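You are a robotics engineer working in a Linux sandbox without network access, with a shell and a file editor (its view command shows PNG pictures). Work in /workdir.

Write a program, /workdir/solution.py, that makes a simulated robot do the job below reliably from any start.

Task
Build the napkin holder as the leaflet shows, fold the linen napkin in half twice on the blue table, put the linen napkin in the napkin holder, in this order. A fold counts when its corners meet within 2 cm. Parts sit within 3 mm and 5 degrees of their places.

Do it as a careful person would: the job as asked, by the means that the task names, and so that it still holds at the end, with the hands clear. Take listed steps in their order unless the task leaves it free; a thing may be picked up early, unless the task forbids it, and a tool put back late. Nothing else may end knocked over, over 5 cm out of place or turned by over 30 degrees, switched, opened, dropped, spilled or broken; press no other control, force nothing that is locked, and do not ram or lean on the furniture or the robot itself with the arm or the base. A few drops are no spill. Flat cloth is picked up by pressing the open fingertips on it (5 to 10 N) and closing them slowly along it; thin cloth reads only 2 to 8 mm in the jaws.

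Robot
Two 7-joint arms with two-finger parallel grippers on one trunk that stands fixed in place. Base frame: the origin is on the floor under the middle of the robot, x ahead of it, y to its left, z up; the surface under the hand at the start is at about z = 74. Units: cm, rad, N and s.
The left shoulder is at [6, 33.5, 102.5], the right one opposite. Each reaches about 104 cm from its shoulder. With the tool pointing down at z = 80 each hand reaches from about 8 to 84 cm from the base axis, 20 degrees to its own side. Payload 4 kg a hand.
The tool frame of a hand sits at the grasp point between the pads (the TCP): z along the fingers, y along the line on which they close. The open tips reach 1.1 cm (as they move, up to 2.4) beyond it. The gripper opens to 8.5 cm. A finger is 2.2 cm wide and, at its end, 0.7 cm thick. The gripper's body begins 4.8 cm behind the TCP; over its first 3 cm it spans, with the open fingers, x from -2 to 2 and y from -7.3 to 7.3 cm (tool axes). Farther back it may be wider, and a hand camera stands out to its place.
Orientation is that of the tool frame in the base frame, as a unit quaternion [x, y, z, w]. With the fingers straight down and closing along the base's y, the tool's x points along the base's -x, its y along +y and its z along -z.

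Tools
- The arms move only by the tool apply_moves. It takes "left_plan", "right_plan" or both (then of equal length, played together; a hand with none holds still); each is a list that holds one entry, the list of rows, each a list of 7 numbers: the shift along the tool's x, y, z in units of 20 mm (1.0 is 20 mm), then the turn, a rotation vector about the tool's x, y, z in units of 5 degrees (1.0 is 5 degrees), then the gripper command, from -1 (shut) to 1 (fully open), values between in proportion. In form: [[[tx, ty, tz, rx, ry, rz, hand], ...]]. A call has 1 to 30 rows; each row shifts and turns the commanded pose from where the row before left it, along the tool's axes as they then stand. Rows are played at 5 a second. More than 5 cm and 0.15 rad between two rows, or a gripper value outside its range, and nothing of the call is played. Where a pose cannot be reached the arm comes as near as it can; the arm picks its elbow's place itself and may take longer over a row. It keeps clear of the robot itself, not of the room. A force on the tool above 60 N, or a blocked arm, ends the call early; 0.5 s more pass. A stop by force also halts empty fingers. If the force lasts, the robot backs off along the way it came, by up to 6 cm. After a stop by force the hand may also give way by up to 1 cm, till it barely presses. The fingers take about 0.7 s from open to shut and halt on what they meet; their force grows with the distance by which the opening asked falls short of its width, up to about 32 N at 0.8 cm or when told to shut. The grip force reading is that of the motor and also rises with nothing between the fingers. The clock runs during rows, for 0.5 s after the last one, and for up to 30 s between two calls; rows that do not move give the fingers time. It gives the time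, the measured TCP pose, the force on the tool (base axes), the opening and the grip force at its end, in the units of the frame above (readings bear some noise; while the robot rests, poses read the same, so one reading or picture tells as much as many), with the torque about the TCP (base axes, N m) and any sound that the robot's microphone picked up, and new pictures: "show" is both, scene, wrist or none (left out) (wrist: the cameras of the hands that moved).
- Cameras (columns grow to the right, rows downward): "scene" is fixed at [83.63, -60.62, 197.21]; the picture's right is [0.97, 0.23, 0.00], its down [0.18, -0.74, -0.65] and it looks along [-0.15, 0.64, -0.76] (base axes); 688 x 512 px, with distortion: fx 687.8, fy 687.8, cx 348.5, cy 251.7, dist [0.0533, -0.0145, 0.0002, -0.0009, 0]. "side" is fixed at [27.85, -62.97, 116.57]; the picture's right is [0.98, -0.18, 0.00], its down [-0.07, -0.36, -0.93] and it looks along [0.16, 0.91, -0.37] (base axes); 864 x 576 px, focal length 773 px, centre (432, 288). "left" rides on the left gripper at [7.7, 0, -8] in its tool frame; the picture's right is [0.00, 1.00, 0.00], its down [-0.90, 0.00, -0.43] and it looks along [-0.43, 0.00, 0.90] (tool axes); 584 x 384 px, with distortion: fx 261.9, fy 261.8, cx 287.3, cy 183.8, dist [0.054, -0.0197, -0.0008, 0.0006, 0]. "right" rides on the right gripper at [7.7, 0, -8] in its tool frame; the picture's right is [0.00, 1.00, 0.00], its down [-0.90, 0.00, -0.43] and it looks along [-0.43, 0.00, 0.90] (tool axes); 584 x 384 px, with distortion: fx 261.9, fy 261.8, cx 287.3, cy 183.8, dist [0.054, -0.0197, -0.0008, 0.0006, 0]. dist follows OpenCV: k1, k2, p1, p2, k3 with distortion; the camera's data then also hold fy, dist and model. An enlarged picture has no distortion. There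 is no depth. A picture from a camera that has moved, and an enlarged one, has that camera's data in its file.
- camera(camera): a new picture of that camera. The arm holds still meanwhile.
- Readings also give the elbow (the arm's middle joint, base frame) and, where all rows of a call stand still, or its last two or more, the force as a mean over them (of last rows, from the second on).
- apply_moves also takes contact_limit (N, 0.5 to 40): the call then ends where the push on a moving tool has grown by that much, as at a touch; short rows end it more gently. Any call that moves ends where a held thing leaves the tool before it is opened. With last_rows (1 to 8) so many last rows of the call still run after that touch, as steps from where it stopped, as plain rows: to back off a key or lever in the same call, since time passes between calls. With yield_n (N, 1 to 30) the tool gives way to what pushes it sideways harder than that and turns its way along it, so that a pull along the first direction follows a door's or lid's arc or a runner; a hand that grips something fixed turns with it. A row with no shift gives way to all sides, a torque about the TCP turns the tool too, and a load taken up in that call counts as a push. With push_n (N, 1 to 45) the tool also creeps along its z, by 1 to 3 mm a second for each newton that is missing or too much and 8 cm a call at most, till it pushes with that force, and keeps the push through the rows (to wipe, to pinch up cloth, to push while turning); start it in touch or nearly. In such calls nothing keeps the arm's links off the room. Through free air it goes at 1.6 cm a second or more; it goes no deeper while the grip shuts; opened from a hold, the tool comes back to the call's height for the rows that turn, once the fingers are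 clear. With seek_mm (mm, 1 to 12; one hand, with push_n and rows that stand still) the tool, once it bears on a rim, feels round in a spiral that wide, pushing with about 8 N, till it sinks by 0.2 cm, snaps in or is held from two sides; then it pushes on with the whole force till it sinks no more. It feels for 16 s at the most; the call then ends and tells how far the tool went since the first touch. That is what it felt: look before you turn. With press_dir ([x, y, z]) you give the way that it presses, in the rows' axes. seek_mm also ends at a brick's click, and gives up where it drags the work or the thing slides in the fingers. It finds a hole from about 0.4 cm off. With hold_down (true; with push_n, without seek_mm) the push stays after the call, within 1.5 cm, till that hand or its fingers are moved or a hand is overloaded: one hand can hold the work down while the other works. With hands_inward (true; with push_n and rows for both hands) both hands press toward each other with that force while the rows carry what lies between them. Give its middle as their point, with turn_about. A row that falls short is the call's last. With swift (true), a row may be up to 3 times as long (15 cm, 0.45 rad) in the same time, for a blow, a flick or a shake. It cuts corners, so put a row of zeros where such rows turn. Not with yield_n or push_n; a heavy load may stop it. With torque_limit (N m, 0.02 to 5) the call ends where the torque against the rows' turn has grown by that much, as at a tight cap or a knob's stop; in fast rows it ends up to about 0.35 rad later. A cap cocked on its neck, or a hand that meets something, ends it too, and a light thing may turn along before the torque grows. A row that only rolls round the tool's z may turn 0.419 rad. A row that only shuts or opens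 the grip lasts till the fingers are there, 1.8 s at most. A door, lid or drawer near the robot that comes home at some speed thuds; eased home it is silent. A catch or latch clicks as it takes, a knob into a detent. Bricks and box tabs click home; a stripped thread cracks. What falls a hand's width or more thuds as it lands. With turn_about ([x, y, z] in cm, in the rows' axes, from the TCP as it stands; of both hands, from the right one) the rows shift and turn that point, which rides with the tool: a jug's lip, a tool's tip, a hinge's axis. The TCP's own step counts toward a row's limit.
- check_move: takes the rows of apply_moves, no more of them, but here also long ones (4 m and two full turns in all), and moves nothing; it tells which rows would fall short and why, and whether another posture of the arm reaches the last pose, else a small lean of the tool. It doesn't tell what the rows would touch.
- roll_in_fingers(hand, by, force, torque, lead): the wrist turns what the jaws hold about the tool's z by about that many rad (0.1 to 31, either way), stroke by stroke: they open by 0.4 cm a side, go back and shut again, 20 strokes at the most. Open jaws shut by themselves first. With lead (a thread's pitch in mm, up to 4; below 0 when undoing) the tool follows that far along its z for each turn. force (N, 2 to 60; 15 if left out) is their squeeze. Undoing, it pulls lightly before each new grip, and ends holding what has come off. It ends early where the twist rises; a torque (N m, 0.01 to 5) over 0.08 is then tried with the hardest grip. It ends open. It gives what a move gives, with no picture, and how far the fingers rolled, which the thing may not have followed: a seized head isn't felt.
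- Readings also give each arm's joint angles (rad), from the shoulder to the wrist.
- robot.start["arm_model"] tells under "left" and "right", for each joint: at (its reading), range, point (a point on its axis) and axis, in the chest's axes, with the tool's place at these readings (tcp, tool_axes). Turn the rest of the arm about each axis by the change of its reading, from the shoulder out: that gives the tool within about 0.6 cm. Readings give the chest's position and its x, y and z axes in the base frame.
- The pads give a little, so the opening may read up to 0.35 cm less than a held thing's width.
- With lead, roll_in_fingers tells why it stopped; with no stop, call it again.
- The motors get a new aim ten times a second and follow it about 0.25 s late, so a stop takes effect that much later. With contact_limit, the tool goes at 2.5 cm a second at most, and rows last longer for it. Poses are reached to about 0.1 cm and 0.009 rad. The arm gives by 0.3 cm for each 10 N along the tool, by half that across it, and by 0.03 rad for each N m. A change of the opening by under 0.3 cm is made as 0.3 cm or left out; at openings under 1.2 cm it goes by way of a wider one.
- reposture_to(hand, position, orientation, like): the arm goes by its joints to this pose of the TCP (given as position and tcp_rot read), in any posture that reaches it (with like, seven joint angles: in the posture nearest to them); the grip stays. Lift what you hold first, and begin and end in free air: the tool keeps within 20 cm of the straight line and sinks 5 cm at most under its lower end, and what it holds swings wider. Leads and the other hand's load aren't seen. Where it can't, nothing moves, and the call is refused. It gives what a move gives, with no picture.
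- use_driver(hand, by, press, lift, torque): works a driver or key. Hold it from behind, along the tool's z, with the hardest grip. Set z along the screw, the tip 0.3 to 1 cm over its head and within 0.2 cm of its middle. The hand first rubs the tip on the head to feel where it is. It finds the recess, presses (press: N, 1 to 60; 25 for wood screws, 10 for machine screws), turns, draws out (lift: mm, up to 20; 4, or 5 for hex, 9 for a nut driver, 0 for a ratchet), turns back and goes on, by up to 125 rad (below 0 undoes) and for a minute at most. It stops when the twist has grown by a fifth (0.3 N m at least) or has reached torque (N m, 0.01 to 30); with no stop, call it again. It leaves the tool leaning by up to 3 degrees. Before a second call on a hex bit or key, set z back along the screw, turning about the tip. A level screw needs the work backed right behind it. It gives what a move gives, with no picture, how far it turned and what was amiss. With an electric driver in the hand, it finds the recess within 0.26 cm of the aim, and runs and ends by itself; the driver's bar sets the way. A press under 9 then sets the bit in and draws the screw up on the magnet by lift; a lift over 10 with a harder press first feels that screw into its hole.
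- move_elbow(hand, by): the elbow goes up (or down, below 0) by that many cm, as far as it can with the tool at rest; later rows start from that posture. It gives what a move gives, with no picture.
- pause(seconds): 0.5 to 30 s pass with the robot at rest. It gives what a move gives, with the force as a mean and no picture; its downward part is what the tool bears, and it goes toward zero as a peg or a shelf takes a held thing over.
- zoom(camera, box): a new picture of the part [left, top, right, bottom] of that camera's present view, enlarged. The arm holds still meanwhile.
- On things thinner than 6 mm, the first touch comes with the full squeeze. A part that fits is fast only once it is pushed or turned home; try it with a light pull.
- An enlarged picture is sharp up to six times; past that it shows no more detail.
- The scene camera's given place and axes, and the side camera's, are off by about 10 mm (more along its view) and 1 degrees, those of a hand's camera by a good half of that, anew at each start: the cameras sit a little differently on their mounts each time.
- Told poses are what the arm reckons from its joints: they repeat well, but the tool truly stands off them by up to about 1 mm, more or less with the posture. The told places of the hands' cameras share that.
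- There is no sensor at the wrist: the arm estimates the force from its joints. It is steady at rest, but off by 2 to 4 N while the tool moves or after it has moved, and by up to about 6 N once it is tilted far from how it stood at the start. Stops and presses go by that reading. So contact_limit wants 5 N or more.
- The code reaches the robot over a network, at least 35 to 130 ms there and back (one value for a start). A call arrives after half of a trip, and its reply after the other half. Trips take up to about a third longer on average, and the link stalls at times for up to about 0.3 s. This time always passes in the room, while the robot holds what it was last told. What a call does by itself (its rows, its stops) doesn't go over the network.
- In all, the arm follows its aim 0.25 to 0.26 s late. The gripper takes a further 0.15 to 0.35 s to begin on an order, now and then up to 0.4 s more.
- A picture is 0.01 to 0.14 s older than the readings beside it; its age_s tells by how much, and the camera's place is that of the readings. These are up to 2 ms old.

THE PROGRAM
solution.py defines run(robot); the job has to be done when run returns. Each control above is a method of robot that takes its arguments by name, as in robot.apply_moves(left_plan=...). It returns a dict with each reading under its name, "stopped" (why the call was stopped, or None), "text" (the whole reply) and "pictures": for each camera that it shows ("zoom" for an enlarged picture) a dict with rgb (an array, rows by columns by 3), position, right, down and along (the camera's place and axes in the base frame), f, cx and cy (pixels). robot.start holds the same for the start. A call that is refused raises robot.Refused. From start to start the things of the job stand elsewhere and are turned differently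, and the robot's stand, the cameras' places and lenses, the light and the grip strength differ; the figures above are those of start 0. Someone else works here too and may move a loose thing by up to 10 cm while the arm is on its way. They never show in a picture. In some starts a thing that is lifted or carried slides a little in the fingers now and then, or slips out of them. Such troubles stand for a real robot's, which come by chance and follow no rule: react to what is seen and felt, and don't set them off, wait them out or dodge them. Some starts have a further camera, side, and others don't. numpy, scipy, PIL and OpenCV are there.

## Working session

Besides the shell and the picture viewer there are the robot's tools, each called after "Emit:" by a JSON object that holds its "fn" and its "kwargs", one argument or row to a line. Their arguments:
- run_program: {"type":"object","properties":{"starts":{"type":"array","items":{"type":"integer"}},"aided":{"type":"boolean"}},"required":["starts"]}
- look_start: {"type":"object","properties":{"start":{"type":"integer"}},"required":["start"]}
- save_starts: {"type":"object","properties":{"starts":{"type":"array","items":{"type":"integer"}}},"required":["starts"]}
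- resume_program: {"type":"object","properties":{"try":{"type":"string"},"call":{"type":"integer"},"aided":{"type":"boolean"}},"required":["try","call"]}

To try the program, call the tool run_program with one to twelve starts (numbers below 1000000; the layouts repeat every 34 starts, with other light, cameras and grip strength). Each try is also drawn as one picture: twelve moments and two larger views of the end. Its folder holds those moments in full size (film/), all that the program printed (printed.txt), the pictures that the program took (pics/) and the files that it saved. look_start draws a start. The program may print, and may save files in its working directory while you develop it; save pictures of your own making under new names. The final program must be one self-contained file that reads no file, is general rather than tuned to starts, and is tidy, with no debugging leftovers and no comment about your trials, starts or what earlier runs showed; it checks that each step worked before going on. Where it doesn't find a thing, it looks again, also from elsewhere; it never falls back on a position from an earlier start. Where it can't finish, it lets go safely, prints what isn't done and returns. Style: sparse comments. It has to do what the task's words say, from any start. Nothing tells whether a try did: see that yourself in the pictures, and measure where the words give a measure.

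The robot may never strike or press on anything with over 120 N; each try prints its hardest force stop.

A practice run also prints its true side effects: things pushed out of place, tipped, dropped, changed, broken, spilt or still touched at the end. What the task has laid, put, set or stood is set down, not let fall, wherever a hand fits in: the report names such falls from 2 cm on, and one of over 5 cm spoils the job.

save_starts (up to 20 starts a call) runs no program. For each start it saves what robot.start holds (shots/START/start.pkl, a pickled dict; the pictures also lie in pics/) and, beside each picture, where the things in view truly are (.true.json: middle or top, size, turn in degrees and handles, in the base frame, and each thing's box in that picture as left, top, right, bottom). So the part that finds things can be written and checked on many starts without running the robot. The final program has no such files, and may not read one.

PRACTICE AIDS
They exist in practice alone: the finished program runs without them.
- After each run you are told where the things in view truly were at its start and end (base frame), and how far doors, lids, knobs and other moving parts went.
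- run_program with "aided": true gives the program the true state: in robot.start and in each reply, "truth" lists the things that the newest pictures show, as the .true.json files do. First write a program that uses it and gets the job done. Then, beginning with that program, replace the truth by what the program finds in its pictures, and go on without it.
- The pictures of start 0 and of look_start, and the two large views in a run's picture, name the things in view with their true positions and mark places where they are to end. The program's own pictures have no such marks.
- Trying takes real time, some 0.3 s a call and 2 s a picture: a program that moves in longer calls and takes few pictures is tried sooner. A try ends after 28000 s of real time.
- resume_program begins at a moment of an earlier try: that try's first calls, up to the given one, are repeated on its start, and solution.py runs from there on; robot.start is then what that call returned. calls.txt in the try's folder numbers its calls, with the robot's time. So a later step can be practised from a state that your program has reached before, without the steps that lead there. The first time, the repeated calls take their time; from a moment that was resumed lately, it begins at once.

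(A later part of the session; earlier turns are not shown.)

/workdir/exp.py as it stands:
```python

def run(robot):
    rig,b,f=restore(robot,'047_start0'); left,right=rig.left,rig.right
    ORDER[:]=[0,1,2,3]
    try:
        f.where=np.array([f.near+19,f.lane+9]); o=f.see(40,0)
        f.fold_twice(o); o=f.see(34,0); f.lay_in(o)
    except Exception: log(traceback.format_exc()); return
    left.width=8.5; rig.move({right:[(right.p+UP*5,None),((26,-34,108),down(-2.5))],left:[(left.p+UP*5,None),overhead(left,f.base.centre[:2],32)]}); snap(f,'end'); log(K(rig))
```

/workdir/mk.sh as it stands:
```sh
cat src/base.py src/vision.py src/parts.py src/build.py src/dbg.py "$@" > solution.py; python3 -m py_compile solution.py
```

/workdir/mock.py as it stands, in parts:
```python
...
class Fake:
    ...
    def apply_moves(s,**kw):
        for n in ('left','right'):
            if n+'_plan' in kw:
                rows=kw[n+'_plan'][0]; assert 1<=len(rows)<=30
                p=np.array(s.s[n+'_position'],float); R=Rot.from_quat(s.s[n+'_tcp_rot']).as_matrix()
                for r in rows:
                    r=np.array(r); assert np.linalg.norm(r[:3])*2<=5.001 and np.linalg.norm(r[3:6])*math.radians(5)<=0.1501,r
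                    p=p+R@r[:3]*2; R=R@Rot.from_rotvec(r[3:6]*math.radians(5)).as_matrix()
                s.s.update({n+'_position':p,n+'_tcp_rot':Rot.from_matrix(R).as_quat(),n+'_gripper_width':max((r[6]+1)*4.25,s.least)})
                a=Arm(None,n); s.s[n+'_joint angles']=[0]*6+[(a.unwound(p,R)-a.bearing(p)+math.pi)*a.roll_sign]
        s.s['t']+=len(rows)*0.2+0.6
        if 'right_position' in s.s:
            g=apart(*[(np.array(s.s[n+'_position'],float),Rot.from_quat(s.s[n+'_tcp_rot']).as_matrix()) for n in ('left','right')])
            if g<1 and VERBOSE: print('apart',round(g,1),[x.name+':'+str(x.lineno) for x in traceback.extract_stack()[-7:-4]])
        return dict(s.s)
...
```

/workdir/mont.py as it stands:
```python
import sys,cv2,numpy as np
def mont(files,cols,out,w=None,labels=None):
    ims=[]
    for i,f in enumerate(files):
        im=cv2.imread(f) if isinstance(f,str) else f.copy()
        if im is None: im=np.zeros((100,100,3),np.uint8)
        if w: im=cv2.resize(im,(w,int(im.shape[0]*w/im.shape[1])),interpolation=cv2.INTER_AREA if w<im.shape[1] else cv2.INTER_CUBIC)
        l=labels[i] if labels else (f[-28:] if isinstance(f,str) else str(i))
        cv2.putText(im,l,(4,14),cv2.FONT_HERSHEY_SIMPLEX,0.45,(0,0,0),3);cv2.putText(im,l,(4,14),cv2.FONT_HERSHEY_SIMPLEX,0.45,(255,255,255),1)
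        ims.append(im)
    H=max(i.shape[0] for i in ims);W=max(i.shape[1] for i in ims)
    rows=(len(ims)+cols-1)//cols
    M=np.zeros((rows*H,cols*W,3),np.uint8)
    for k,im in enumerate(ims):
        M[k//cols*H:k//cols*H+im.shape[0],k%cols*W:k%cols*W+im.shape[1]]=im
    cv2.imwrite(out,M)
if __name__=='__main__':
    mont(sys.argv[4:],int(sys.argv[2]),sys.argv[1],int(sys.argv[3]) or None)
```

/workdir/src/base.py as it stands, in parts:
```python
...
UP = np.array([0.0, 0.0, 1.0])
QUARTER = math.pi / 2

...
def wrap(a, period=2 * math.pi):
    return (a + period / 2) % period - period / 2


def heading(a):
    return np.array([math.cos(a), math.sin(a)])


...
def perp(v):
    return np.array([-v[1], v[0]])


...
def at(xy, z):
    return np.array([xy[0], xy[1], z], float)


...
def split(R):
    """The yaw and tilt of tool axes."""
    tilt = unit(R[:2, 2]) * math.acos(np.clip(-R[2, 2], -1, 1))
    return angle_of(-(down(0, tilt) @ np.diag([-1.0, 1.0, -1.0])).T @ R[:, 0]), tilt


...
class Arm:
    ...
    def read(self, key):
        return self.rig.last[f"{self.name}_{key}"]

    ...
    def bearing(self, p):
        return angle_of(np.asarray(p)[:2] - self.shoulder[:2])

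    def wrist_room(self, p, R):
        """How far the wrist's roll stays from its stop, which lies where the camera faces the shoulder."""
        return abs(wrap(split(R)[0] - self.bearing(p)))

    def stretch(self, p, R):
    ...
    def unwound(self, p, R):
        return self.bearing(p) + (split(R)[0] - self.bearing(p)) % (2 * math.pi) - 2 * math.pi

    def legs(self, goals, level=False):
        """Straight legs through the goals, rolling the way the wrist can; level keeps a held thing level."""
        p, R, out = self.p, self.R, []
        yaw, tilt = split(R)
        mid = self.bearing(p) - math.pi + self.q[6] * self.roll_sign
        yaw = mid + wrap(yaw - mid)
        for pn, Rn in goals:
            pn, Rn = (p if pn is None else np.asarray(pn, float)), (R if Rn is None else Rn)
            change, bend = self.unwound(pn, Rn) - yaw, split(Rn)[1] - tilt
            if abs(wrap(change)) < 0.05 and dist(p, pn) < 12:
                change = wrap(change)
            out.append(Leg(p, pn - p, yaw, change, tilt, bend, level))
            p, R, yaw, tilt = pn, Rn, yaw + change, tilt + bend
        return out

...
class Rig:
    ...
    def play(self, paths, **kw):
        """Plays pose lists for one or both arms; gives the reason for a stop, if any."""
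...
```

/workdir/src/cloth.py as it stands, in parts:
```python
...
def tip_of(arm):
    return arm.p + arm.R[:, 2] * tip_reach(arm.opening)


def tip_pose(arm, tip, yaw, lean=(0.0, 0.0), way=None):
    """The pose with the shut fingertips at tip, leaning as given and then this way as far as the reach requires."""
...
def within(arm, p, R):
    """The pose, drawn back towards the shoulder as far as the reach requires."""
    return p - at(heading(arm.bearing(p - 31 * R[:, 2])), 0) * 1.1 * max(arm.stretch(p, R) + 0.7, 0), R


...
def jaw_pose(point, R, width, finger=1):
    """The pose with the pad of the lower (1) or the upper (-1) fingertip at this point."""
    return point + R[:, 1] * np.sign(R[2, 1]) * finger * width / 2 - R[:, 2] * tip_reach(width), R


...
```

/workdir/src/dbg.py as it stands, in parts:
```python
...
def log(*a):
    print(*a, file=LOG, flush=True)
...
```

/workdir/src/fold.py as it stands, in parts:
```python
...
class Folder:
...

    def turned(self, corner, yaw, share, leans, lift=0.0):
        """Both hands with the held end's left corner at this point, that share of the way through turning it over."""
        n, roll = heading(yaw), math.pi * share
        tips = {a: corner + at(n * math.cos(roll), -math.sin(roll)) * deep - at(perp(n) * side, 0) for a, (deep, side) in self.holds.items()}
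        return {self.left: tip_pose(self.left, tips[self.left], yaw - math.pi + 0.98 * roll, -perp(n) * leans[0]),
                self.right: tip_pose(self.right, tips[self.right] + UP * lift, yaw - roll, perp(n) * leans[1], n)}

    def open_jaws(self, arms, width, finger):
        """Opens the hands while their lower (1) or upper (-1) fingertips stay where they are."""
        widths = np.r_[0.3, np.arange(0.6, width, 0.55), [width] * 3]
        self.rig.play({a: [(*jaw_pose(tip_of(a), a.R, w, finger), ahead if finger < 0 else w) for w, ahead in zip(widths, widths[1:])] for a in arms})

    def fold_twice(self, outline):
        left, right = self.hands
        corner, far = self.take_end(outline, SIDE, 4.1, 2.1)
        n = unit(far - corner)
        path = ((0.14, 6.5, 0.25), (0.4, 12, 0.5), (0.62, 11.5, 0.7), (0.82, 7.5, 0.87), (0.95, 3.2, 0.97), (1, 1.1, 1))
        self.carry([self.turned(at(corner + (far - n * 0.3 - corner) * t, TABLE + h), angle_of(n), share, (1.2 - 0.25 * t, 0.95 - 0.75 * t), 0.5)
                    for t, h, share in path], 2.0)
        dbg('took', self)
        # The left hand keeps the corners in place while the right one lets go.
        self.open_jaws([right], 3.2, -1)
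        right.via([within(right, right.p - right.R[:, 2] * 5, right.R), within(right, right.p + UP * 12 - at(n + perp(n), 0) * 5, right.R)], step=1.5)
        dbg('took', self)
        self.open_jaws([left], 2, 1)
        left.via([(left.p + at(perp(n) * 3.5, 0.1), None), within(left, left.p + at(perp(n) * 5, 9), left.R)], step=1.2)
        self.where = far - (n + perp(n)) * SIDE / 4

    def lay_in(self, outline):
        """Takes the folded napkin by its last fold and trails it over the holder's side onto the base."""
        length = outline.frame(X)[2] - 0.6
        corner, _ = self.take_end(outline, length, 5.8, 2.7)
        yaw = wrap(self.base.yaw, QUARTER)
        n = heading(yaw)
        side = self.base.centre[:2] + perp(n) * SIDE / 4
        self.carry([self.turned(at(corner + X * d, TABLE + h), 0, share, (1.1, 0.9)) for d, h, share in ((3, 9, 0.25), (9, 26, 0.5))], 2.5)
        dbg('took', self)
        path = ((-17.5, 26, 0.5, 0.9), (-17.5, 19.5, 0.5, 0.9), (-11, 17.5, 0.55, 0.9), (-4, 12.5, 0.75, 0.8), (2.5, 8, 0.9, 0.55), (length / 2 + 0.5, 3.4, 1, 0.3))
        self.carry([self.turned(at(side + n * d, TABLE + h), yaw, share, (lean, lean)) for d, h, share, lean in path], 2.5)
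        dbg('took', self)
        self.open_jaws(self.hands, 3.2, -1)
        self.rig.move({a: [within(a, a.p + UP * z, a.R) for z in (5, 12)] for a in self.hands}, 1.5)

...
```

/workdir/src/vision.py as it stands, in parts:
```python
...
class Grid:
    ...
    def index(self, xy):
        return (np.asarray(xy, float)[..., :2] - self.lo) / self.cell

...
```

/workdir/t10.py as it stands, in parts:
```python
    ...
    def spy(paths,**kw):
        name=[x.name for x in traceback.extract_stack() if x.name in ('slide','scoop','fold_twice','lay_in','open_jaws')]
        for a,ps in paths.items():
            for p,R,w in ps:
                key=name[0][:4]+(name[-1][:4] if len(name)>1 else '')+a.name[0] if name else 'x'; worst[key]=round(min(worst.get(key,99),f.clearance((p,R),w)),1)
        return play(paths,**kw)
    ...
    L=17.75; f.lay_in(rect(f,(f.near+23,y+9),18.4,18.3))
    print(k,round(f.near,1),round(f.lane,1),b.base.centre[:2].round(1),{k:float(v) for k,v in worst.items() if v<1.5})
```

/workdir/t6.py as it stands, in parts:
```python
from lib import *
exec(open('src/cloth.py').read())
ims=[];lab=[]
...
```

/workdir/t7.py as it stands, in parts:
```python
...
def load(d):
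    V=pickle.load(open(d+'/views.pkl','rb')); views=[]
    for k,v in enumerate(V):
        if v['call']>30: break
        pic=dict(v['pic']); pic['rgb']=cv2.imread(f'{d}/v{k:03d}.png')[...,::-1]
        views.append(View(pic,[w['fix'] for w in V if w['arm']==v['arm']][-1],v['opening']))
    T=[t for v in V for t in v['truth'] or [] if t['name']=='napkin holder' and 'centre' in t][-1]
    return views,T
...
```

View /workdir/v/m.png

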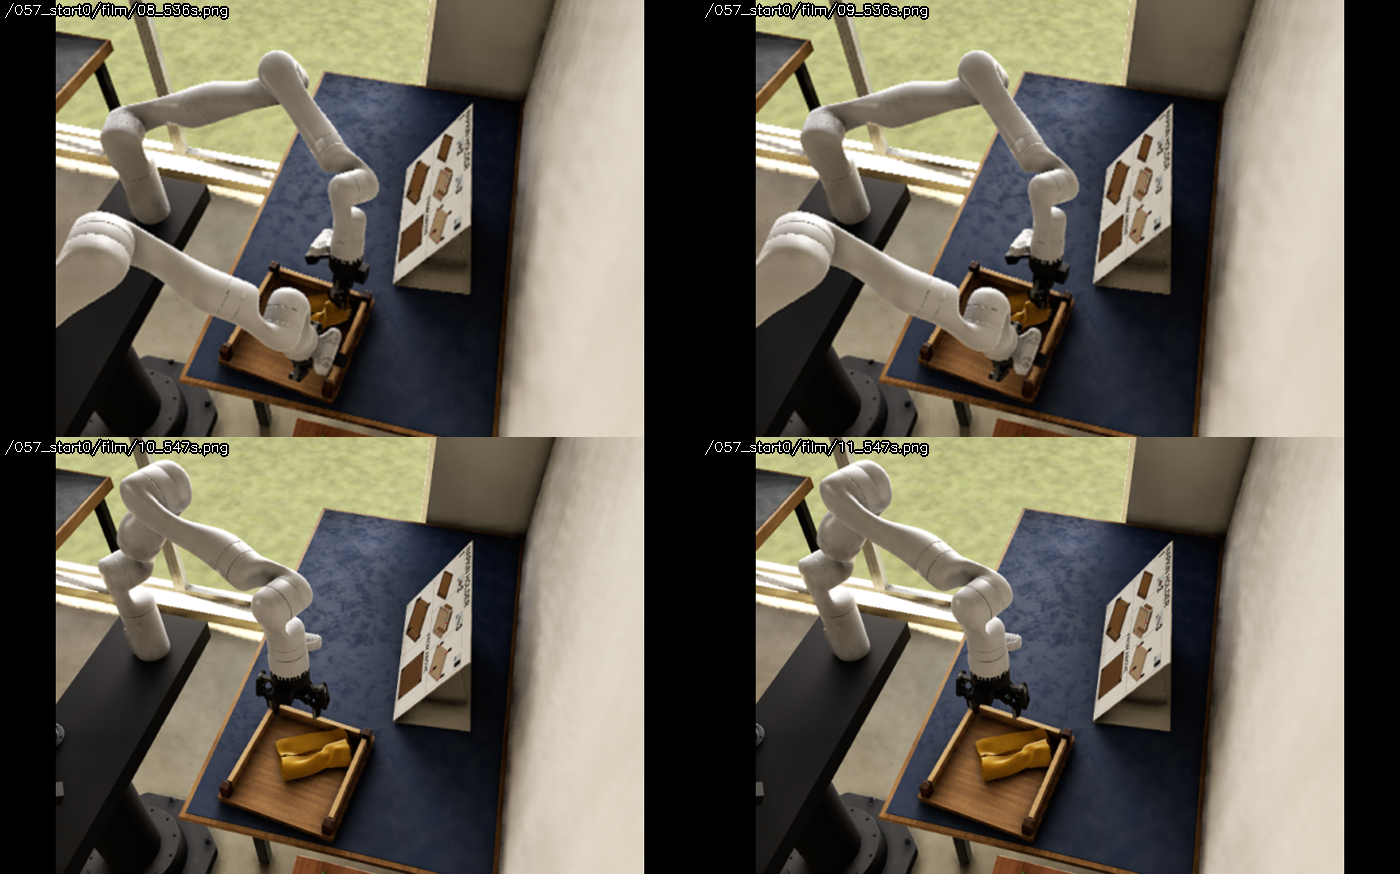

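```bash
cd /workdir && python3 - <<'E'
s=open('src/base.py').read()
s=s.replace('''        return abs(wrap(split(R)[0] - self.bearing(p)))
''','''        return abs(wrap(split(R)[0] - self.plane(p, R)))
''')
s=s.replace('''    def wrist_room(self, p, R):''','''    def plane(self, p, R):
        """The direction from the shoulder to the wrist."""
        return self.bearing(p - WRIST * R[:, 2])

    def wrist_room(self, p, R):''')
s=s.replace("return self.bearing(p) + (split(R)[0] - self.bearing(p)) % (2 * math.pi) - 2 * math.pi","return self.plane(p, R) + (split(R)[0] - self.plane(p, R)) % (2 * math.pi) - 2 * math.pi")
s=s.replace("mid = self.bearing(p) - math.pi","mid = self.plane(p, R) - math.pi")
s=s.replace("31 * R[:, 2]","WRIST * R[:, 2]").replace("QUARTER = math.pi / 2","QUARTER, WRIST = math.pi / 2, 31.0")
open('src/base.py','w').write(s)
s=open('src/cloth.py').read()
s=s.replace("heading(arm.bearing(p - 31 * R[:, 2]))","heading(arm.plane(p, R))")
open('src/cloth.py','w').write(s)
s=open('mock.py').read()
s=s.replace("a.unwound(p,R)-a.bearing(p)","a.unwound(p,R)-a.plane(p,R)")
open('mock.py','w').write(s)
s=open('src/fold.py').read()
a,b=s.index("    def turned"),s.index("    def fold_twice")
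s=s[:a]+'''    def turned(self, corner, yaw, share, leans, offset):
        """Both hands with the held end's left corner at this point, that share of the way through turning it over."""
        left, right, n, roll = self.left, self.right, heading(yaw), math.pi * share
        tips = {a: corner + at(n * math.cos(roll), -math.sin(roll)) * deep - at(perp(n) * side, 0) for a, (deep, side) in self.holds.items()}
        stop = left.plane(*tip_pose(left, tips[left], yaw, -perp(n) * leans[0])) - 0.35
        return {left: tip_pose(left, tips[left], min(yaw - math.pi + roll, stop), -perp(n) * leans[0]),
                right: tip_pose(right, tips[right] + np.array(offset) * share, yaw - roll, perp(n) * leans[1], n)}

    def drop_flaps(self, arms):
        """Opens the hands, and takes the outer fingers away so that the held hems fall flat."""
        self.rig.play({a: [(a.p, a.R, 1.3)] * 2 for a in arms})
        self.rig.play({a: [(*jaw_pose(tip_of(a), a.R, w, -1), 3.2) for w in (0, 0.6, 1.3, 1.9, 1.9, 1.9)] for a in arms})

'''+s[b:]
s=s.replace("(1.2 - 0.25 * t, 0.95 - 0.75 * t), 0.5)","(1.2 - 0.25 * t, 0.95 - 0.75 * t), (0, 0.5, 0.5))")
s=s.replace("self.open_jaws([right], 3.2, -1)","self.drop_flaps([right])")
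s=s.replace("        self.open_jaws([left], 2, 1)\n","        self.rig.play({left: [(*jaw_pose(tip_of(left), left.R, w), behind) for w, behind in ((0.6, 0.3), (1.2, 0.6), (1.8, 1.3), (2, 2), (2, 2), (2, 2))]})\n")
s=s.replace("0, share, (1.1, 0.9)) for","0, share, (1.1, 0.9), (0, 0.7, 0)) for").replace("yaw, share, (lean, lean)) for","yaw, share, (lean, lean), (0, 0.7, 0)) for")
s=s.replace("self.open_jaws(self.hands, 3.2, -1)","self.drop_flaps(self.hands)").replace("3.4, 1, 0.3))","3.4, 1, 0.35))")
open('src/fold.py','w').write(s)
s=open('t10.py').read()
s=s.replace("'open_jaws')","'drop_flaps')")
s=s.replace("    print(k,","    print(k,round(rig.last['t']),")
open('t10.py','w').write(s)
E
cat >> src/dbg.py <<'E'
_legs = Arm.legs
def legs(self, goals, level=False):
    out = _legs(self, goals, level)
    if self.opening < 1.1 and self.opening > 0.05 and max(abs(l.change) for l in out) > 3.3: log('   LONG ROLL', self.name, [round(l.change, 1) for l in out], [x.name+':'+str(x.lineno) for x in traceback.extract_stack()[-6:-2]])
    return out
Arm.legs = legs
E
sh mk.sh src/cloth.py src/fold.py res.py exp.py && python3 t10.py 2>&1 | cut -c1-170 | sed -n '1,12p;24,30p'; cat /tmp/mock/log.txt | grep LONG | head
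```

```text
apart 1.0 ['via:160', 'move:189', 'spy:12']
apart 1.0 ['slide:1387', 'push:163', 'spy:12']
0 95 34.5 21.9 [56.6  5. ] {'lay_l': 1.2, 'lay_r': 1.4, 'lay_dropl': 0.5, 'lay_dropr': 0.6}
1 95 34.5 22.2 [53.2  5.3] {'lay_l': 1.2, 'lay_r': 1.4, 'lay_dropl': 0.5, 'lay_dropr': 0.6}
2 95 34.5 22.2 [53.   5.3] {'lay_l': 1.2, 'lay_r': 1.4, 'lay_dropl': 0.5, 'lay_dropr': 0.6}
3 94 29.5 22.2 [49.5  5.3] {'lay_l': 1.2, 'lay_r': 1.4, 'lay_dropl': 0.5, 'lay_dropr': 0.6}
4 94 29.5 22.2 [47.9  5.3] {'lay_l': 1.2, 'lay_r': 1.4, 'lay_dropl': 0.5, 'lay_dropr': 0.6}
5 95 34.5 20.0 [55.2  3.1] {'lay_l': 1.2, 'lay_r': 1.4, 'lay_dropl': 0.5, 'lay_dropr': 0.6}
6 95 34.5 22.2 [52.5  5.3] {'lay_l': 1.2, 'lay_r': 1.4, 'lay_dropl': 0.5, 'lay_dropr': 0.6}
7 94 24.5 27.0 [43.5 10.1] {'lay_l': 1.2, 'lay_r': 1.4, 'lay_dropl': 0.5, 'lay_dropr': 0.6}
8 95 34.5 22.2 [55.9  5.3] {'lay_l': 1.2, 'lay_r': 1.4, 'lay_dropl': 0.5, 'lay_dropr': 0.6}
9 95 34.5 20.0 [53.6  3.1] {'lay_l': 1.2, 'lay_r': 1.4, 'lay_dropl': 0.5, 'lay_dropr': 0.6}
21 95 34.5 20.0 [53.6  3.1] {'lay_l': 1.2, 'lay_r': 1.4, 'lay_dropl': 0.5, 'lay_dropr': 0.6}
22 94 24.5 27.0 [43.7 10.1] {'lay_l': 1.2, 'lay_r': 1.4, 'lay_dropl': 0.5, 'lay_dropr': 0.6}
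23 95 34.5 26.4 [54.8  9.5] {'lay_l': 1.2, 'lay_r': 1.4, 'lay_dropl': 0.5, 'lay_dropr': 0.6}
```

Emit:
{"fn": "resume_program", "kwargs": {
  "try": "047_start0",
  "call": 219,
  "aided": true
}}

```text
start 0: the program ran to its end; ended at 538 s after 47 calls; force stops 0; side effects: none; picture: runs/058_start0/film.png
truly, at the start (base frame, cm): napkin holder middle [56.6, 6.3, 74.9], turned -6.0 degrees; corner post middle [38.2, 51.1, 76.4], turned 84.0 degrees; corner post middle [47.1, 35.6, 76.4], turned -125.0 degrees; corner post middle [53.5, 60.1, 76.4], turned 125.0 degrees; corner post middle [42.2, 47.5, 76.4], turned -111.0 degrees; side slat middle [56.8, 28.4, 75.8], turned -163.0 degrees; side slat middle [47.7, 41.4, 75.8], turned 179.0 degrees; side slat middle [65.4, 47.4, 75.8], turned -89.0 degrees; linen napkin middle [57.0, 71.2, 76.2], its own corners [[57.9, 68.5, 74.6], [64.5, 63.5, 74.9], [65.4, 71.6, 77.6], [42.3, 77.5, 74.2]], 24% lying open; blue table top [68.5, 49.0, 74.0], turned 180.0 degrees; napkin holder top [56.6, 6.3, 75.8], turned -6.0 degrees
truly, at the end (base frame, cm): napkin holder middle [56.2, 6.6, 74.9], turned -7.0 degrees; corner post middle [42.6, -4.0, 77.0], turned 83.0 degrees; corner post middle [69.9, 17.1, 77.0], turned -97.0 degrees; corner post middle [66.8, -7.1, 77.0], turned 83.0 degrees; corner post middle [45.6, 20.2, 77.0], turned -97.0 degrees; side slat middle [68.3, 5.0, 76.7], turned -97.0 degrees; side slat middle [57.7, 18.6, 76.7], turned 173.0 degrees; side slat middle [44.1, 8.1, 76.7], turned -97.0 degrees; linen napkin middle [57.2, 7.8, 76.0], its own corners [[51.1, 18.2, 76.0], [51.1, 18.2, 75.9], [51.5, 17.6, 76.6], [50.9, 18.0, 76.2]], 26% lying open;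 blue table top [68.5, 49.0, 74.0], turned 180.0 degrees; napkin holder top [56.2, 6.6, 75.8], turned -7.0 degrees
truly, parts that move: radio volume knob turns from 0 (shut) to 270 (open) degrees: 0 at the start, 0 to 0 on the way, 0 at the end
```

```bash
cd /workdir; cut -c1-300 runs/058_start0/log.txt; python3 mont.py v/m.png 3 530 $(ls runs/058_start0/v*.png | tail -6)
```

```text
[424s c2 v0] seen area 0.512 M [53.8  33.94] a -0.01 size 36.33 18.60 hidden 0 F1 near [0.5 0.2 0. ] far [0.5 0.3 0. ] z [74.1 74.1 74.1 74.1]
[439s c9 v1] seen area 0.440 M [50.83 33.75] a -0.01 size 31.50 18.34 hidden 91 F1 near [-0.5  0.3  1.1] far [0.5 0.3 0. ] z [72.4 71.3 74.1 74.1]
[439s c9 v1] corner [30.72 42.84] [66.22 42.35] 17.85 3.78
[456s c14 v2] took w 0.21 0.21 tips [31.68 40.72 75.15] [31.63 27.1  75.18] K [[31.9,42.7,76.0],[31.2,42.2,75.7],[65.8,42.1,74.1],[66.3,42.4,74.1]] top 76.2
[464s c17 v3] took w 0.21 0.21 tips [65.79 40.29 74.99] [64.44 27.26 75.56] K [[65.2,42.2,76.2],[66.6,41.7,75.9],[65.8,42.2,74.1],[66.4,42.5,74.1]] top 77.3
[471s c21 v4] took w 0.21 3.19 tips [65.81 40.39 75.04] [59.35 21.33 87.38] K [[65.3,42.2,76.3],[66.6,41.7,75.9],[65.8,42.2,74.1],[66.4,42.5,74.1]] top 76.3
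[481s c25 v5] seen area 0.262 M [57.74 33.55] a -0.01 size 18.37 18.57 hidden 0 F2 max 1.4 x [-0.2  0.5 -0.4  0.2] y [ 0.3 -0.3 -0.1  0.2] z [74.5 75.1 74.1 74.1] top 75.6
[498s c32 v6] seen area 0.165 M [41.04 33.5 ] a 0.00 size 11.67 18.30 hidden 92 F2 max 1.2 x [-0.1  0.2 -0.4  0.2] y [ 0.2 -0.2 -0.2  0.1] z [74.6 75.1 74.1 74.1] top 75.3
[498s c32 v6] corner [28.67 42.45] [46.44 42.41] 17.7 5.83
[515s c37 v7] took w 0.4 0.36 tips [31.61 39.57 75.21] [31.69 27.55 75.18] K [[46.1,42.5,74.5],[46.5,42.2,75.0],[45.9,42.1,74.1],[46.5,42.4,74.1]] top 76.8
[519s c39 v8] took w 0.36 0.32 tips [37.67 39.76 97.85] [37.61 27.81 97.12] K [[39.2,43.4,83.2],[39.7,43.1,83.4],[37.2,43.2,83.7],[37.7,43.4,83.0]] top 100.6
[527s c42 v9] took w 0.36 0.36 tips [64.23 11.62 77.35] [61.87  0.51 77.45] K [[50.6,18.4,76.0],[50.6,18.4,75.9],[51.0,17.8,76.6],[50.4,18.2,76.2]] top 80.3
[538s c47 v10] end w 8.48 3.15 tips [56.23  7.01 96.93] [ 26.02 -33.92 105.7 ] j7 -1.96 0.47 K [[51.1,18.2,76.0],[51.1,18.2,75.9],[51.5,17.6,76.6],[50.9,18.0,76.2]] top 77.0
F2 max 1.0 x [-0.  -0.   0.4 -0.2] y [ 0.2  0.2 -0.4  0. ] z [76.  75.9 76.6 76.2] top 77.0
```

View /workdir/v/m.png

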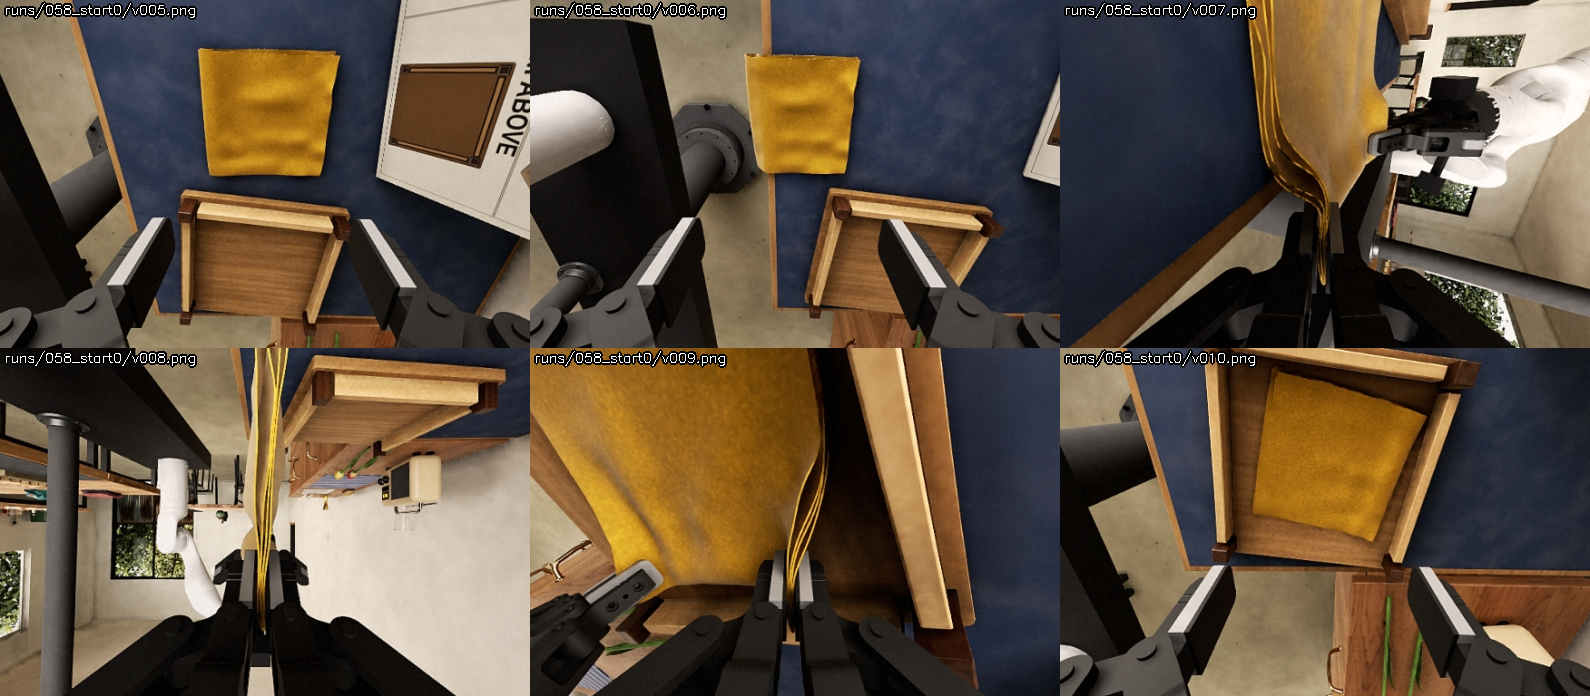

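```bash
cd /workdir && python3 - <<'E'
import pickle
for r in ('047_start61','047_start9'):
    V=pickle.load(open(f'runs/{r}/views.pkl','rb'))
    for t in V[-2]['truth']:
        if 'post' in t['name']: print(t)
    print()
E
grep -v '^ ' runs/047_start8/log.txt | cut -c1-200 | grep -n 'parts\|failed\|Trouble' | head; cat drops.py | head -30
```

```text
{'name': 'corner post', 'centre': [60.1, 18.1, 77.0], 'size': [2.0, 2.0, 4.8], 'yaw': -117.0, 'tilt': 0, 'foot_top_z': [74.6, 79.4]}
{'name': 'corner post', 'centre': [27.1, 8.1, 77.0], 'size': [2.0, 2.0, 4.8], 'yaw': -28.0, 'tilt': 0, 'foot_top_z': [74.6, 79.4]}
{'name': 'corner post', 'centre': [34.3, 53.1, 75.0], 'size': [2.0, 2.0, 4.8], 'yaw': -41.0, 'tilt': 90, 'foot_top_z': [74.0, 76.0]}
{'name': 'corner post', 'centre': [38.6, 29.7, 77.0], 'size': [2.0, 2.0, 4.8], 'yaw': -29.0, 'tilt': 0, 'foot_top_z': [74.6, 79.4]}

{'name': 'corner post', 'centre': [64.4, 3.1, 77.0], 'size': [2.0, 2.0, 4.8], 'yaw': -86.0, 'tilt': 0, 'foot_top_z': [74.6, 79.4]}
{'name': 'corner post', 'centre': [47.8, 15.2, 78.2], 'size': [2.0, 2.0, 4.8], 'yaw': -91.0, 'tilt': 0, 'foot_top_z': [75.8, 80.6]}
{'name': 'corner post', 'centre': [38.2, 25.6, 77.0], 'size': [2.0, 2.0, 4.8], 'yaw': 4.0, 'tilt': 0, 'foot_top_z': [74.6, 79.4]}
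{'name': 'corner post', 'centre': [40.0, 1.2, 77.0], 'size': [2.0, 2.0, 4.8], 'yaw': 95.0, 'tilt': 0, 'foot_top_z': [74.6, 79.4]}

3:[37s c28 v13] parts 21.2[38.1  52.15 75.8 ] 21.2[56.16 46.73 75.8 ] 21.2[61.59 48.15 75.8 ] 2.0[50.19 41.23 76.4 ] 2.0[66.33 43.98 76.4 ] 2.0[45.96 58.14 76.4 ]
41:[200s c135 v25] failed 
42:[216s c145 v30] parts 
43:[216s c145 v30] failed 
44:[234s c155 v35] parts 
45:[234s c155 v35] failed 
46:[252s c165 v40] parts 
48:<run_path>.Trouble: the holder is not complete
import pickle,re,sys
for d in sys.argv[1:]:
    L=open(f'runs/{d}/log.txt').read().split('\n'); i=[k for k,l in enumerate(L) if 'left the tool' in l][0]
    v=[int(re.search(r' v(\d+)\]',l)[1]) for l in L[i:] if ' parts ' in l][0]
    V=pickle.load(open(f'runs/{d}/views.pkl','rb')); T={}
    for w in V[v-4:v+1]:
        for t in w['truth'] or []:
            if 'centre' in t and 'size' in t: T[tuple(t['centre'])]=t
    print(d,'v',v)
    for t in T.values():
        if t['name']=='napkin holder' or t['tilt']>1 or t['foot_top_z'][0]>74.1 and abs(t['foot_top_z'][0]-74.9)>0.05 and abs(t['foot_top_z'][0]-74.6)>0.05: print('   ',t['name'],t['centre'],t['yaw'],t['tilt'],t['foot_top_z'])
```

```bash
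cd /workdir; ls; wc -l src/*.py; cat src/base.py
```

```text
__pycache__
crop.py
drops.py
exp.py
exp_047.py
exp_cycle.py
exp_reach.py
exp_tuft.py
explib.py
fold_047.py
fold_old.py
keep.py
last.py
lib.py
log.txt
mk.sh
mock.py
mont.py
pics
res.py
rooms.pkl
runs
seen.py
shots
solution.py
spairs.py
src
start0
states.pkl
sumry.py
t1.py
t10.py
t11.py
t12.py
t2.py
t3.py
t4.py
t5.py
t6.py
t7.py
t8.py
t9.py
tl.py
undef.py
v
  203 src/base.py
  319 src/build.py
  121 src/cloth.py
   95 src/dbg.py
  473 src/fold.py
  225 src/parts.py
  106 src/vision.py
 1542 total
import math
import time

import cv2
import numpy as np
from scipy import ndimage, optimize
from scipy.spatial.transform import Rotation as Rot

UP = np.array([0.0, 0.0, 1.0])
QUARTER, WRIST = math.pi / 2, 31.0


class Trouble(Exception):
    pass


def unit(v):
    v = np.asarray(v, float)
    return v / (np.linalg.norm(v) + 1e-12)


def dist(a, b):
    return float(np.linalg.norm(np.asarray(a, float) - np.asarray(b, float)))


def wrap(a, period=2 * math.pi):
    return (a + period / 2) % period - period / 2


def heading(a):
    return np.array([math.cos(a), math.sin(a)])


def angle_of(v):
    return math.atan2(v[1], v[0])


def perp(v):
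    return np.array([-v[1], v[0]])


def spun(v, a):
    return np.asarray(v) * math.cos(a) + perp(v) * math.sin(a)


def at(xy, z):
    return np.array([xy[0], xy[1], z], float)


def turn(axis, a):
    return Rot.from_rotvec(unit(axis) * a).as_matrix()


def rotvec(R):
    return Rot.from_matrix(R).as_rotvec()


def down(yaw, tilt=(0.0, 0.0)):
    """Fingers down with the camera looking along yaw; tilt (rad, level vector) swings the tips that way."""
    return Rot.from_rotvec([tilt[1], -tilt[0], 0]).as_matrix() @ turn(UP, yaw) @ np.diag([-1.0, 1.0, -1.0])


def split(R):
    """The yaw and tilt of tool axes."""
    tilt = unit(R[:2, 2]) * math.acos(np.clip(-R[2, 2], -1, 1))
    return angle_of(-(down(0, tilt) @ np.diag([-1.0, 1.0, -1.0])).T @ R[:, 0]), tilt


def tip_reach(width):
    """How far the fingertips stand beyond the TCP at this opening."""
    return math.sqrt(5.715 ** 2 - (width / 2 - 0.49) ** 2) - 3.25


class Leg:
    def __init__(self, p, shift, yaw, change, tilt, bend, level):
        self.p, self.shift, self.yaw, self.change, self.tilt, self.bend, self.level = p, shift, yaw, change, tilt, bend, level
        self.length, self.angle = np.linalg.norm(shift), abs(change) + np.linalg.norm(bend)

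    def pose(self, t):
        lean = self.tilt + self.bend * t
        if self.level:
            lean = (1 - t) * spun(self.tilt, self.change * t) + t * spun(self.tilt + self.bend, self.change * (t - 1))
        return self.p + self.shift * t, down(self.yaw + self.change * t, lean)


class Arm:
    def __init__(self, rig, name):
        self.rig, self.name = rig, name
        self.width = 8.5
        self.shoulder = np.array([6.0, 33.5 if name == "left" else -33.5, 102.5])
        self.roll_sign = -1 if name == "left" else 1
        self.fix = np.zeros(6)

    def read(self, key):
        return self.rig.last[f"{self.name}_{key}"]

    p = property(lambda self: np.array(self.read("position"), float))
    R = property(lambda self: Rot.from_quat(self.read("tcp_rot")).as_matrix())
    q = property(lambda self: np.array(self.read("joint angles"), float))
    force = property(lambda self: np.array(self.read("ft_force"), float))
    opening = property(lambda self: float(self.read("gripper_width")))

    def rows(self, poses):
        p, R, out = self.p, self.R, []
        for pn, Rn, w in poses:
            out.append([*map(float, R.T @ (pn - p) / 2), *map(float, rotvec(R.T @ Rn) / math.radians(5)),
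                        float(np.clip(w / 4.25 - 1, -1, 1))])
            p, R = pn, Rn
        return out

    def bearing(self, p):
        return angle_of(np.asarray(p)[:2] - self.shoulder[:2])

    def plane(self, p, R):
        """The direction from the shoulder to the wrist."""
        return self.bearing(p - WRIST * R[:, 2])

    def wrist_room(self, p, R):
        """How far the wrist's roll stays from its stop, which lies where the camera faces the shoulder."""
        return abs(wrap(split(R)[0] - self.plane(p, R)))

    def stretch(self, p, R):
        """How far the wrist would stand beyond its reach."""
        return dist(p - WRIST * R[:, 2], self.shoulder) - 71

    def bend(self, p, R):
        """How far the wrist would be bent, with the elbow up."""
        d = p - WRIST * R[:, 2] - self.shoulder
        length = np.linalg.norm(d)
        rise = math.asin(d[2] / length) - math.acos(np.clip((length ** 2 - 782) / (62.9 * length), -1, 1))
        return math.acos(at(unit(d[:2]) * math.cos(rise), math.sin(rise)) @ R[:, 2])

    def look(self):
        return View(self.rig.call("camera", camera=self.name)["pictures"][self.name], self.fix, self.opening)

    def unwound(self, p, R):
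        return self.plane(p, R) + (split(R)[0] - self.plane(p, R)) % (2 * math.pi) - 2 * math.pi

    def legs(self, goals, level=False):
        """Straight legs through the goals, rolling the way the wrist can; level keeps a held thing level."""
        p, R, out = self.p, self.R, []
        yaw, tilt = split(R)
        mid = self.plane(p, R) - math.pi + self.q[6] * self.roll_sign
        yaw = mid + wrap(yaw - mid)
        for pn, Rn in goals:
            pn, Rn = (p if pn is None else np.asarray(pn, float)), (R if Rn is None else Rn)
            change, bend = self.unwound(pn, Rn) - yaw, split(Rn)[1] - tilt
            if abs(wrap(change)) < 0.05 and dist(p, pn) < 12:
                change = wrap(change)
            out.append(Leg(p, pn - p, yaw, change, tilt, bend, level))
            p, R, yaw, tilt = pn, Rn, yaw + change, tilt + bend
        return out

    def go(self, p=None, R=None, width=None, step=4.5, spin=0.14, **kw):
        if width is not None:
            self.width = width
        return self.via([(p, R)], step, spin, **kw)

    def via(self, goals, step=4.5, spin=0.14, level=False, **kw):
        return self.rig.move({self: goals}, step, spin, level, **kw)

    def push(self, force, rows=4, **kw):
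        return self.rig.play({self: [(self.p, self.R, self.width)] * rows}, push_n=force, press_dir=[*map(float, -self.R[2])], **kw)

    def grip(self, width, rows=1, **kw):
        widths = np.linspace(self.width, width, rows + 1)[1:]
        return self.rig.play({self: [(self.p, self.R, w) for w in widths]}, **kw)


class Rig:
    def __init__(self, robot):
        self.robot = robot
        self.last = dict(robot.start)
        self.left, self.right = Arm(self, "left"), Arm(self, "right")

    def call(self, name, **kw):
        reply = getattr(self.robot, name)(**kw)
        self.last.update(reply)
        return reply

    def move(self, goals, step=4.5, spin=0.14, level=False, **kw):
        """Moves one or both hands through their goals, in step with each other."""
        paths = {arm: [] for arm in goals}
        for k, legs in enumerate(zip(*(arm.legs(g, level) for arm, g in goals.items()))):
            if k == 0 or any(leg.length > 0.2 or leg.angle > 0.002 for leg in legs):
                n = max(1, math.ceil(max(max(leg.length / step, leg.angle / spin) for leg in legs)))
                for arm, leg in zip(goals, legs):
                    paths[arm] += [(*leg.pose(t), arm.width) for t in np.arange(1, n + 1) / n]
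        return self.play(paths, **kw)

    def play(self, paths, **kw):
        """Plays pose lists for one or both arms; gives the reason for a stop, if any."""
        n = max(map(len, paths.values()))
        paths = {a: ps + [ps[-1]] * (n - len(ps)) for a, ps in paths.items()}
        size = math.ceil(n / math.ceil(n / 30))
        for k in range(0, n, size):
            plans = {f"{a.name}_plan": [a.rows(ps[k:k + size])] for a, ps in paths.items()}
            reply = self.call("apply_moves", **plans, **kw)
            for a, ps in paths.items():
                a.width = ps[k:k + size][-1][2]
            if reply["stopped"]:
                return reply["stopped"]
        return None
```

```bash
cd /workdir; cat src/vision.py
```

```text
TABLE = 74.0
BASE, SLAT, POST = np.array([27.8, 27.8, 1.8]), np.array([21.2, 1.2, 3.6]), np.array([2.0, 2.0, 4.8])
BASE_TOP, SOCKET, CHAMFER, LEAFLET, RIM = TABLE + 1.8, 12.2, 0.1, 42.5, 0.65


class View:
    """One picture with its camera; fix is the camera's mounting error (shift, turn) in its own axes."""

    def __init__(self, pic, fix=None, opening=None):
        self.rgb = np.asarray(pic["rgb"])
        self.told = np.array(pic["position"], float), Rot.from_matrix(np.array([pic[k] for k in ("right", "down", "along")], float).T).as_matrix()
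        self.K = np.array([[pic["f"], 0, pic["cx"] - 0.5], [0, pic.get("fy", pic["f"]), pic["cy"] - 0.5], [0, 0, 1]])
        self.lens = np.array(pic.get("dist", np.zeros(5)), float)
        self.mount(np.zeros(6) if fix is None else fix)
        img = cv2.GaussianBlur(self.rgb.astype(np.float32), (0, 0), 0.7)
        r, g, b = cv2.split(img)
        self.light = r + g + b
        self.shade = np.sqrt(self.light)
        self.tint = r - b
        self.warm = (r - b) / (r + b + 12)
        self.colour = np.sqrt(img)
        # Sun bleaches the blue top to white, so bright pixels must be truly warm to count as a thing.
        self.thing = np.clip((self.warm - np.interp(self.light, (420, 660), (-0.08, 0.015))) / np.interp(self.light, (420, 700), (0.06, 0.02)), -1, 1).astype(np.float32)
        self.free = np.ones(r.shape, np.float32)
        if opening is not None:
            self.hide_hand(opening)

    def mount(self, fix):
        self.pos = self.told[0] + self.told[1] @ fix[:3]
        self.axes = self.told[1] @ Rot.from_rotvec(fix[3:]).as_matrix()

    def pixels(self, X):
        z = np.maximum(X[..., 2], 1e-3)
        x, y = np.clip(X[..., 0] / z, -1.5, 1.5), np.clip(X[..., 1] / z, -1.5, 1.5)
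        k1, k2, p1, p2, k3 = self.lens
        s = x * x + y * y
        radial = 1 + s * (k1 + s * (k2 + s * k3))
        u = x * radial + 2 * p1 * x * y + p2 * (s + 2 * x * x)
        v = y * radial + p1 * (s + 2 * y * y) + 2 * p2 * x * y
        return np.stack([u * self.K[0, 0] + self.K[0, 2], v * self.K[1, 1] + self.K[1, 2]], -1)

    def project(self, P):
        return self.pixels((np.asarray(P, float) - self.pos) @ self.axes)

    def rays(self, uv):
        n = cv2.undistortPoints(np.asarray(uv, float).reshape(-1, 1, 2), self.K, self.lens).reshape(-1, 2)
        return np.c_[n, np.ones(len(n))] @ self.axes.T

    def ground(self, uv, z):
        d = self.rays(uv)
        return self.pos + d * ((z - self.pos[2]) / np.minimum(d[:, 2], -1e-3))[:, None]

    def hide_hand(self, opening):
        """Masks the fingers and their links, which the hand's own camera always sees."""
        to_camera = np.array([[0, 1, 0], [-0.903, 0, -0.43], [-0.43, 0, 0.903]])
        y, tip = opening / 2, tip_reach(opening)
        for side in (1, -1):
            for box in ([(1.3, y - 0.25, tip + 0.3), (1.3, y + 1.0, tip + 0.3), (1.4, y - 0.3, tip - 4), (1.4, y + 1.5, tip - 4)],
                        [(1.7, y - 0.1, tip - 3.4), (1.7, y + 2.0, tip - 3.2), (2.2, y + 3.6, tip - 4.6), (2.2, 8.0, -7.0), (2.2, 0.3, -7.5)]):
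                pts = np.array([(s * a, side * b, c) for a, b, c in box for s in (1, -1)])
                uv = self.project(self.told[0] + (pts - [7.7, 0, -8]) @ to_camera.T @ self.told[1].T)
                cv2.fillConvexPoly(self.free, cv2.convexHull(uv.astype(np.int32)), 0)
        self.free = cv2.erode(self.free, np.ones((13, 13), np.uint8))

    def covers(self, box, uv, margin=3):
        hull = cv2.convexHull(self.project(box.corners()).astype(np.float32))
        return np.array([cv2.pointPolygonTest(hull, (float(u), float(v)), True) > -margin for u, v in uv])

    def sample(self, image, uv, outside=0.0):
        uv = np.asarray(uv, np.float32)
        grid = uv if uv.ndim == 3 else uv.reshape(-1, 1, 2)
        out = cv2.remap(image, grid[..., 0], grid[..., 1], cv2.INTER_LINEAR, borderValue=outside)
        return out.reshape(uv.shape[:-1] + image.shape[2:])


class Grid:
    """A level map of the table: rows run along x, columns along y."""

    def __init__(self, lo, hi, cell):
        self.lo, self.cell = np.array(lo, float), cell
        self.xy = np.stack(np.meshgrid(np.arange(lo[0], hi[0], cell), np.arange(lo[1], hi[1], cell), indexing="ij"), -1)

    def seen(self, view, image, z):
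        """The image laid on the plane z, and where the view covers it."""
        uv = view.project(np.dstack([self.xy, np.full(self.xy.shape[:2], z)]))
        return view.sample(image, uv), view.sample(view.free, uv) > 0.99

    def index(self, xy):
        return (np.asarray(xy, float)[..., :2] - self.lo) / self.cell

    def value(self, image, xy, outside=0.0):
        ij = np.moveaxis(self.index(xy), -1, 0)
        return ndimage.map_coordinates(image.astype(np.float32), ij.reshape(2, -1), order=1, cval=outside).reshape(ij.shape[1:])

    def fill(self, polygon, grow=0.0):
        mask = np.zeros(self.xy.shape[:2], np.uint8)
        cv2.fillPoly(mask, [np.round(self.index(polygon)[:, ::-1] * 16).astype(np.int32)], 1, shift=4)
        return self.grown(mask > 0, grow) if grow else mask > 0

    def depth(self, mask):
        return cv2.distanceTransform(mask.astype(np.uint8), cv2.DIST_L2, 5) * self.cell

    def grown(self, mask, by):
        return self.depth(~mask) <= by if by > 0 else self.depth(mask) > -by
```

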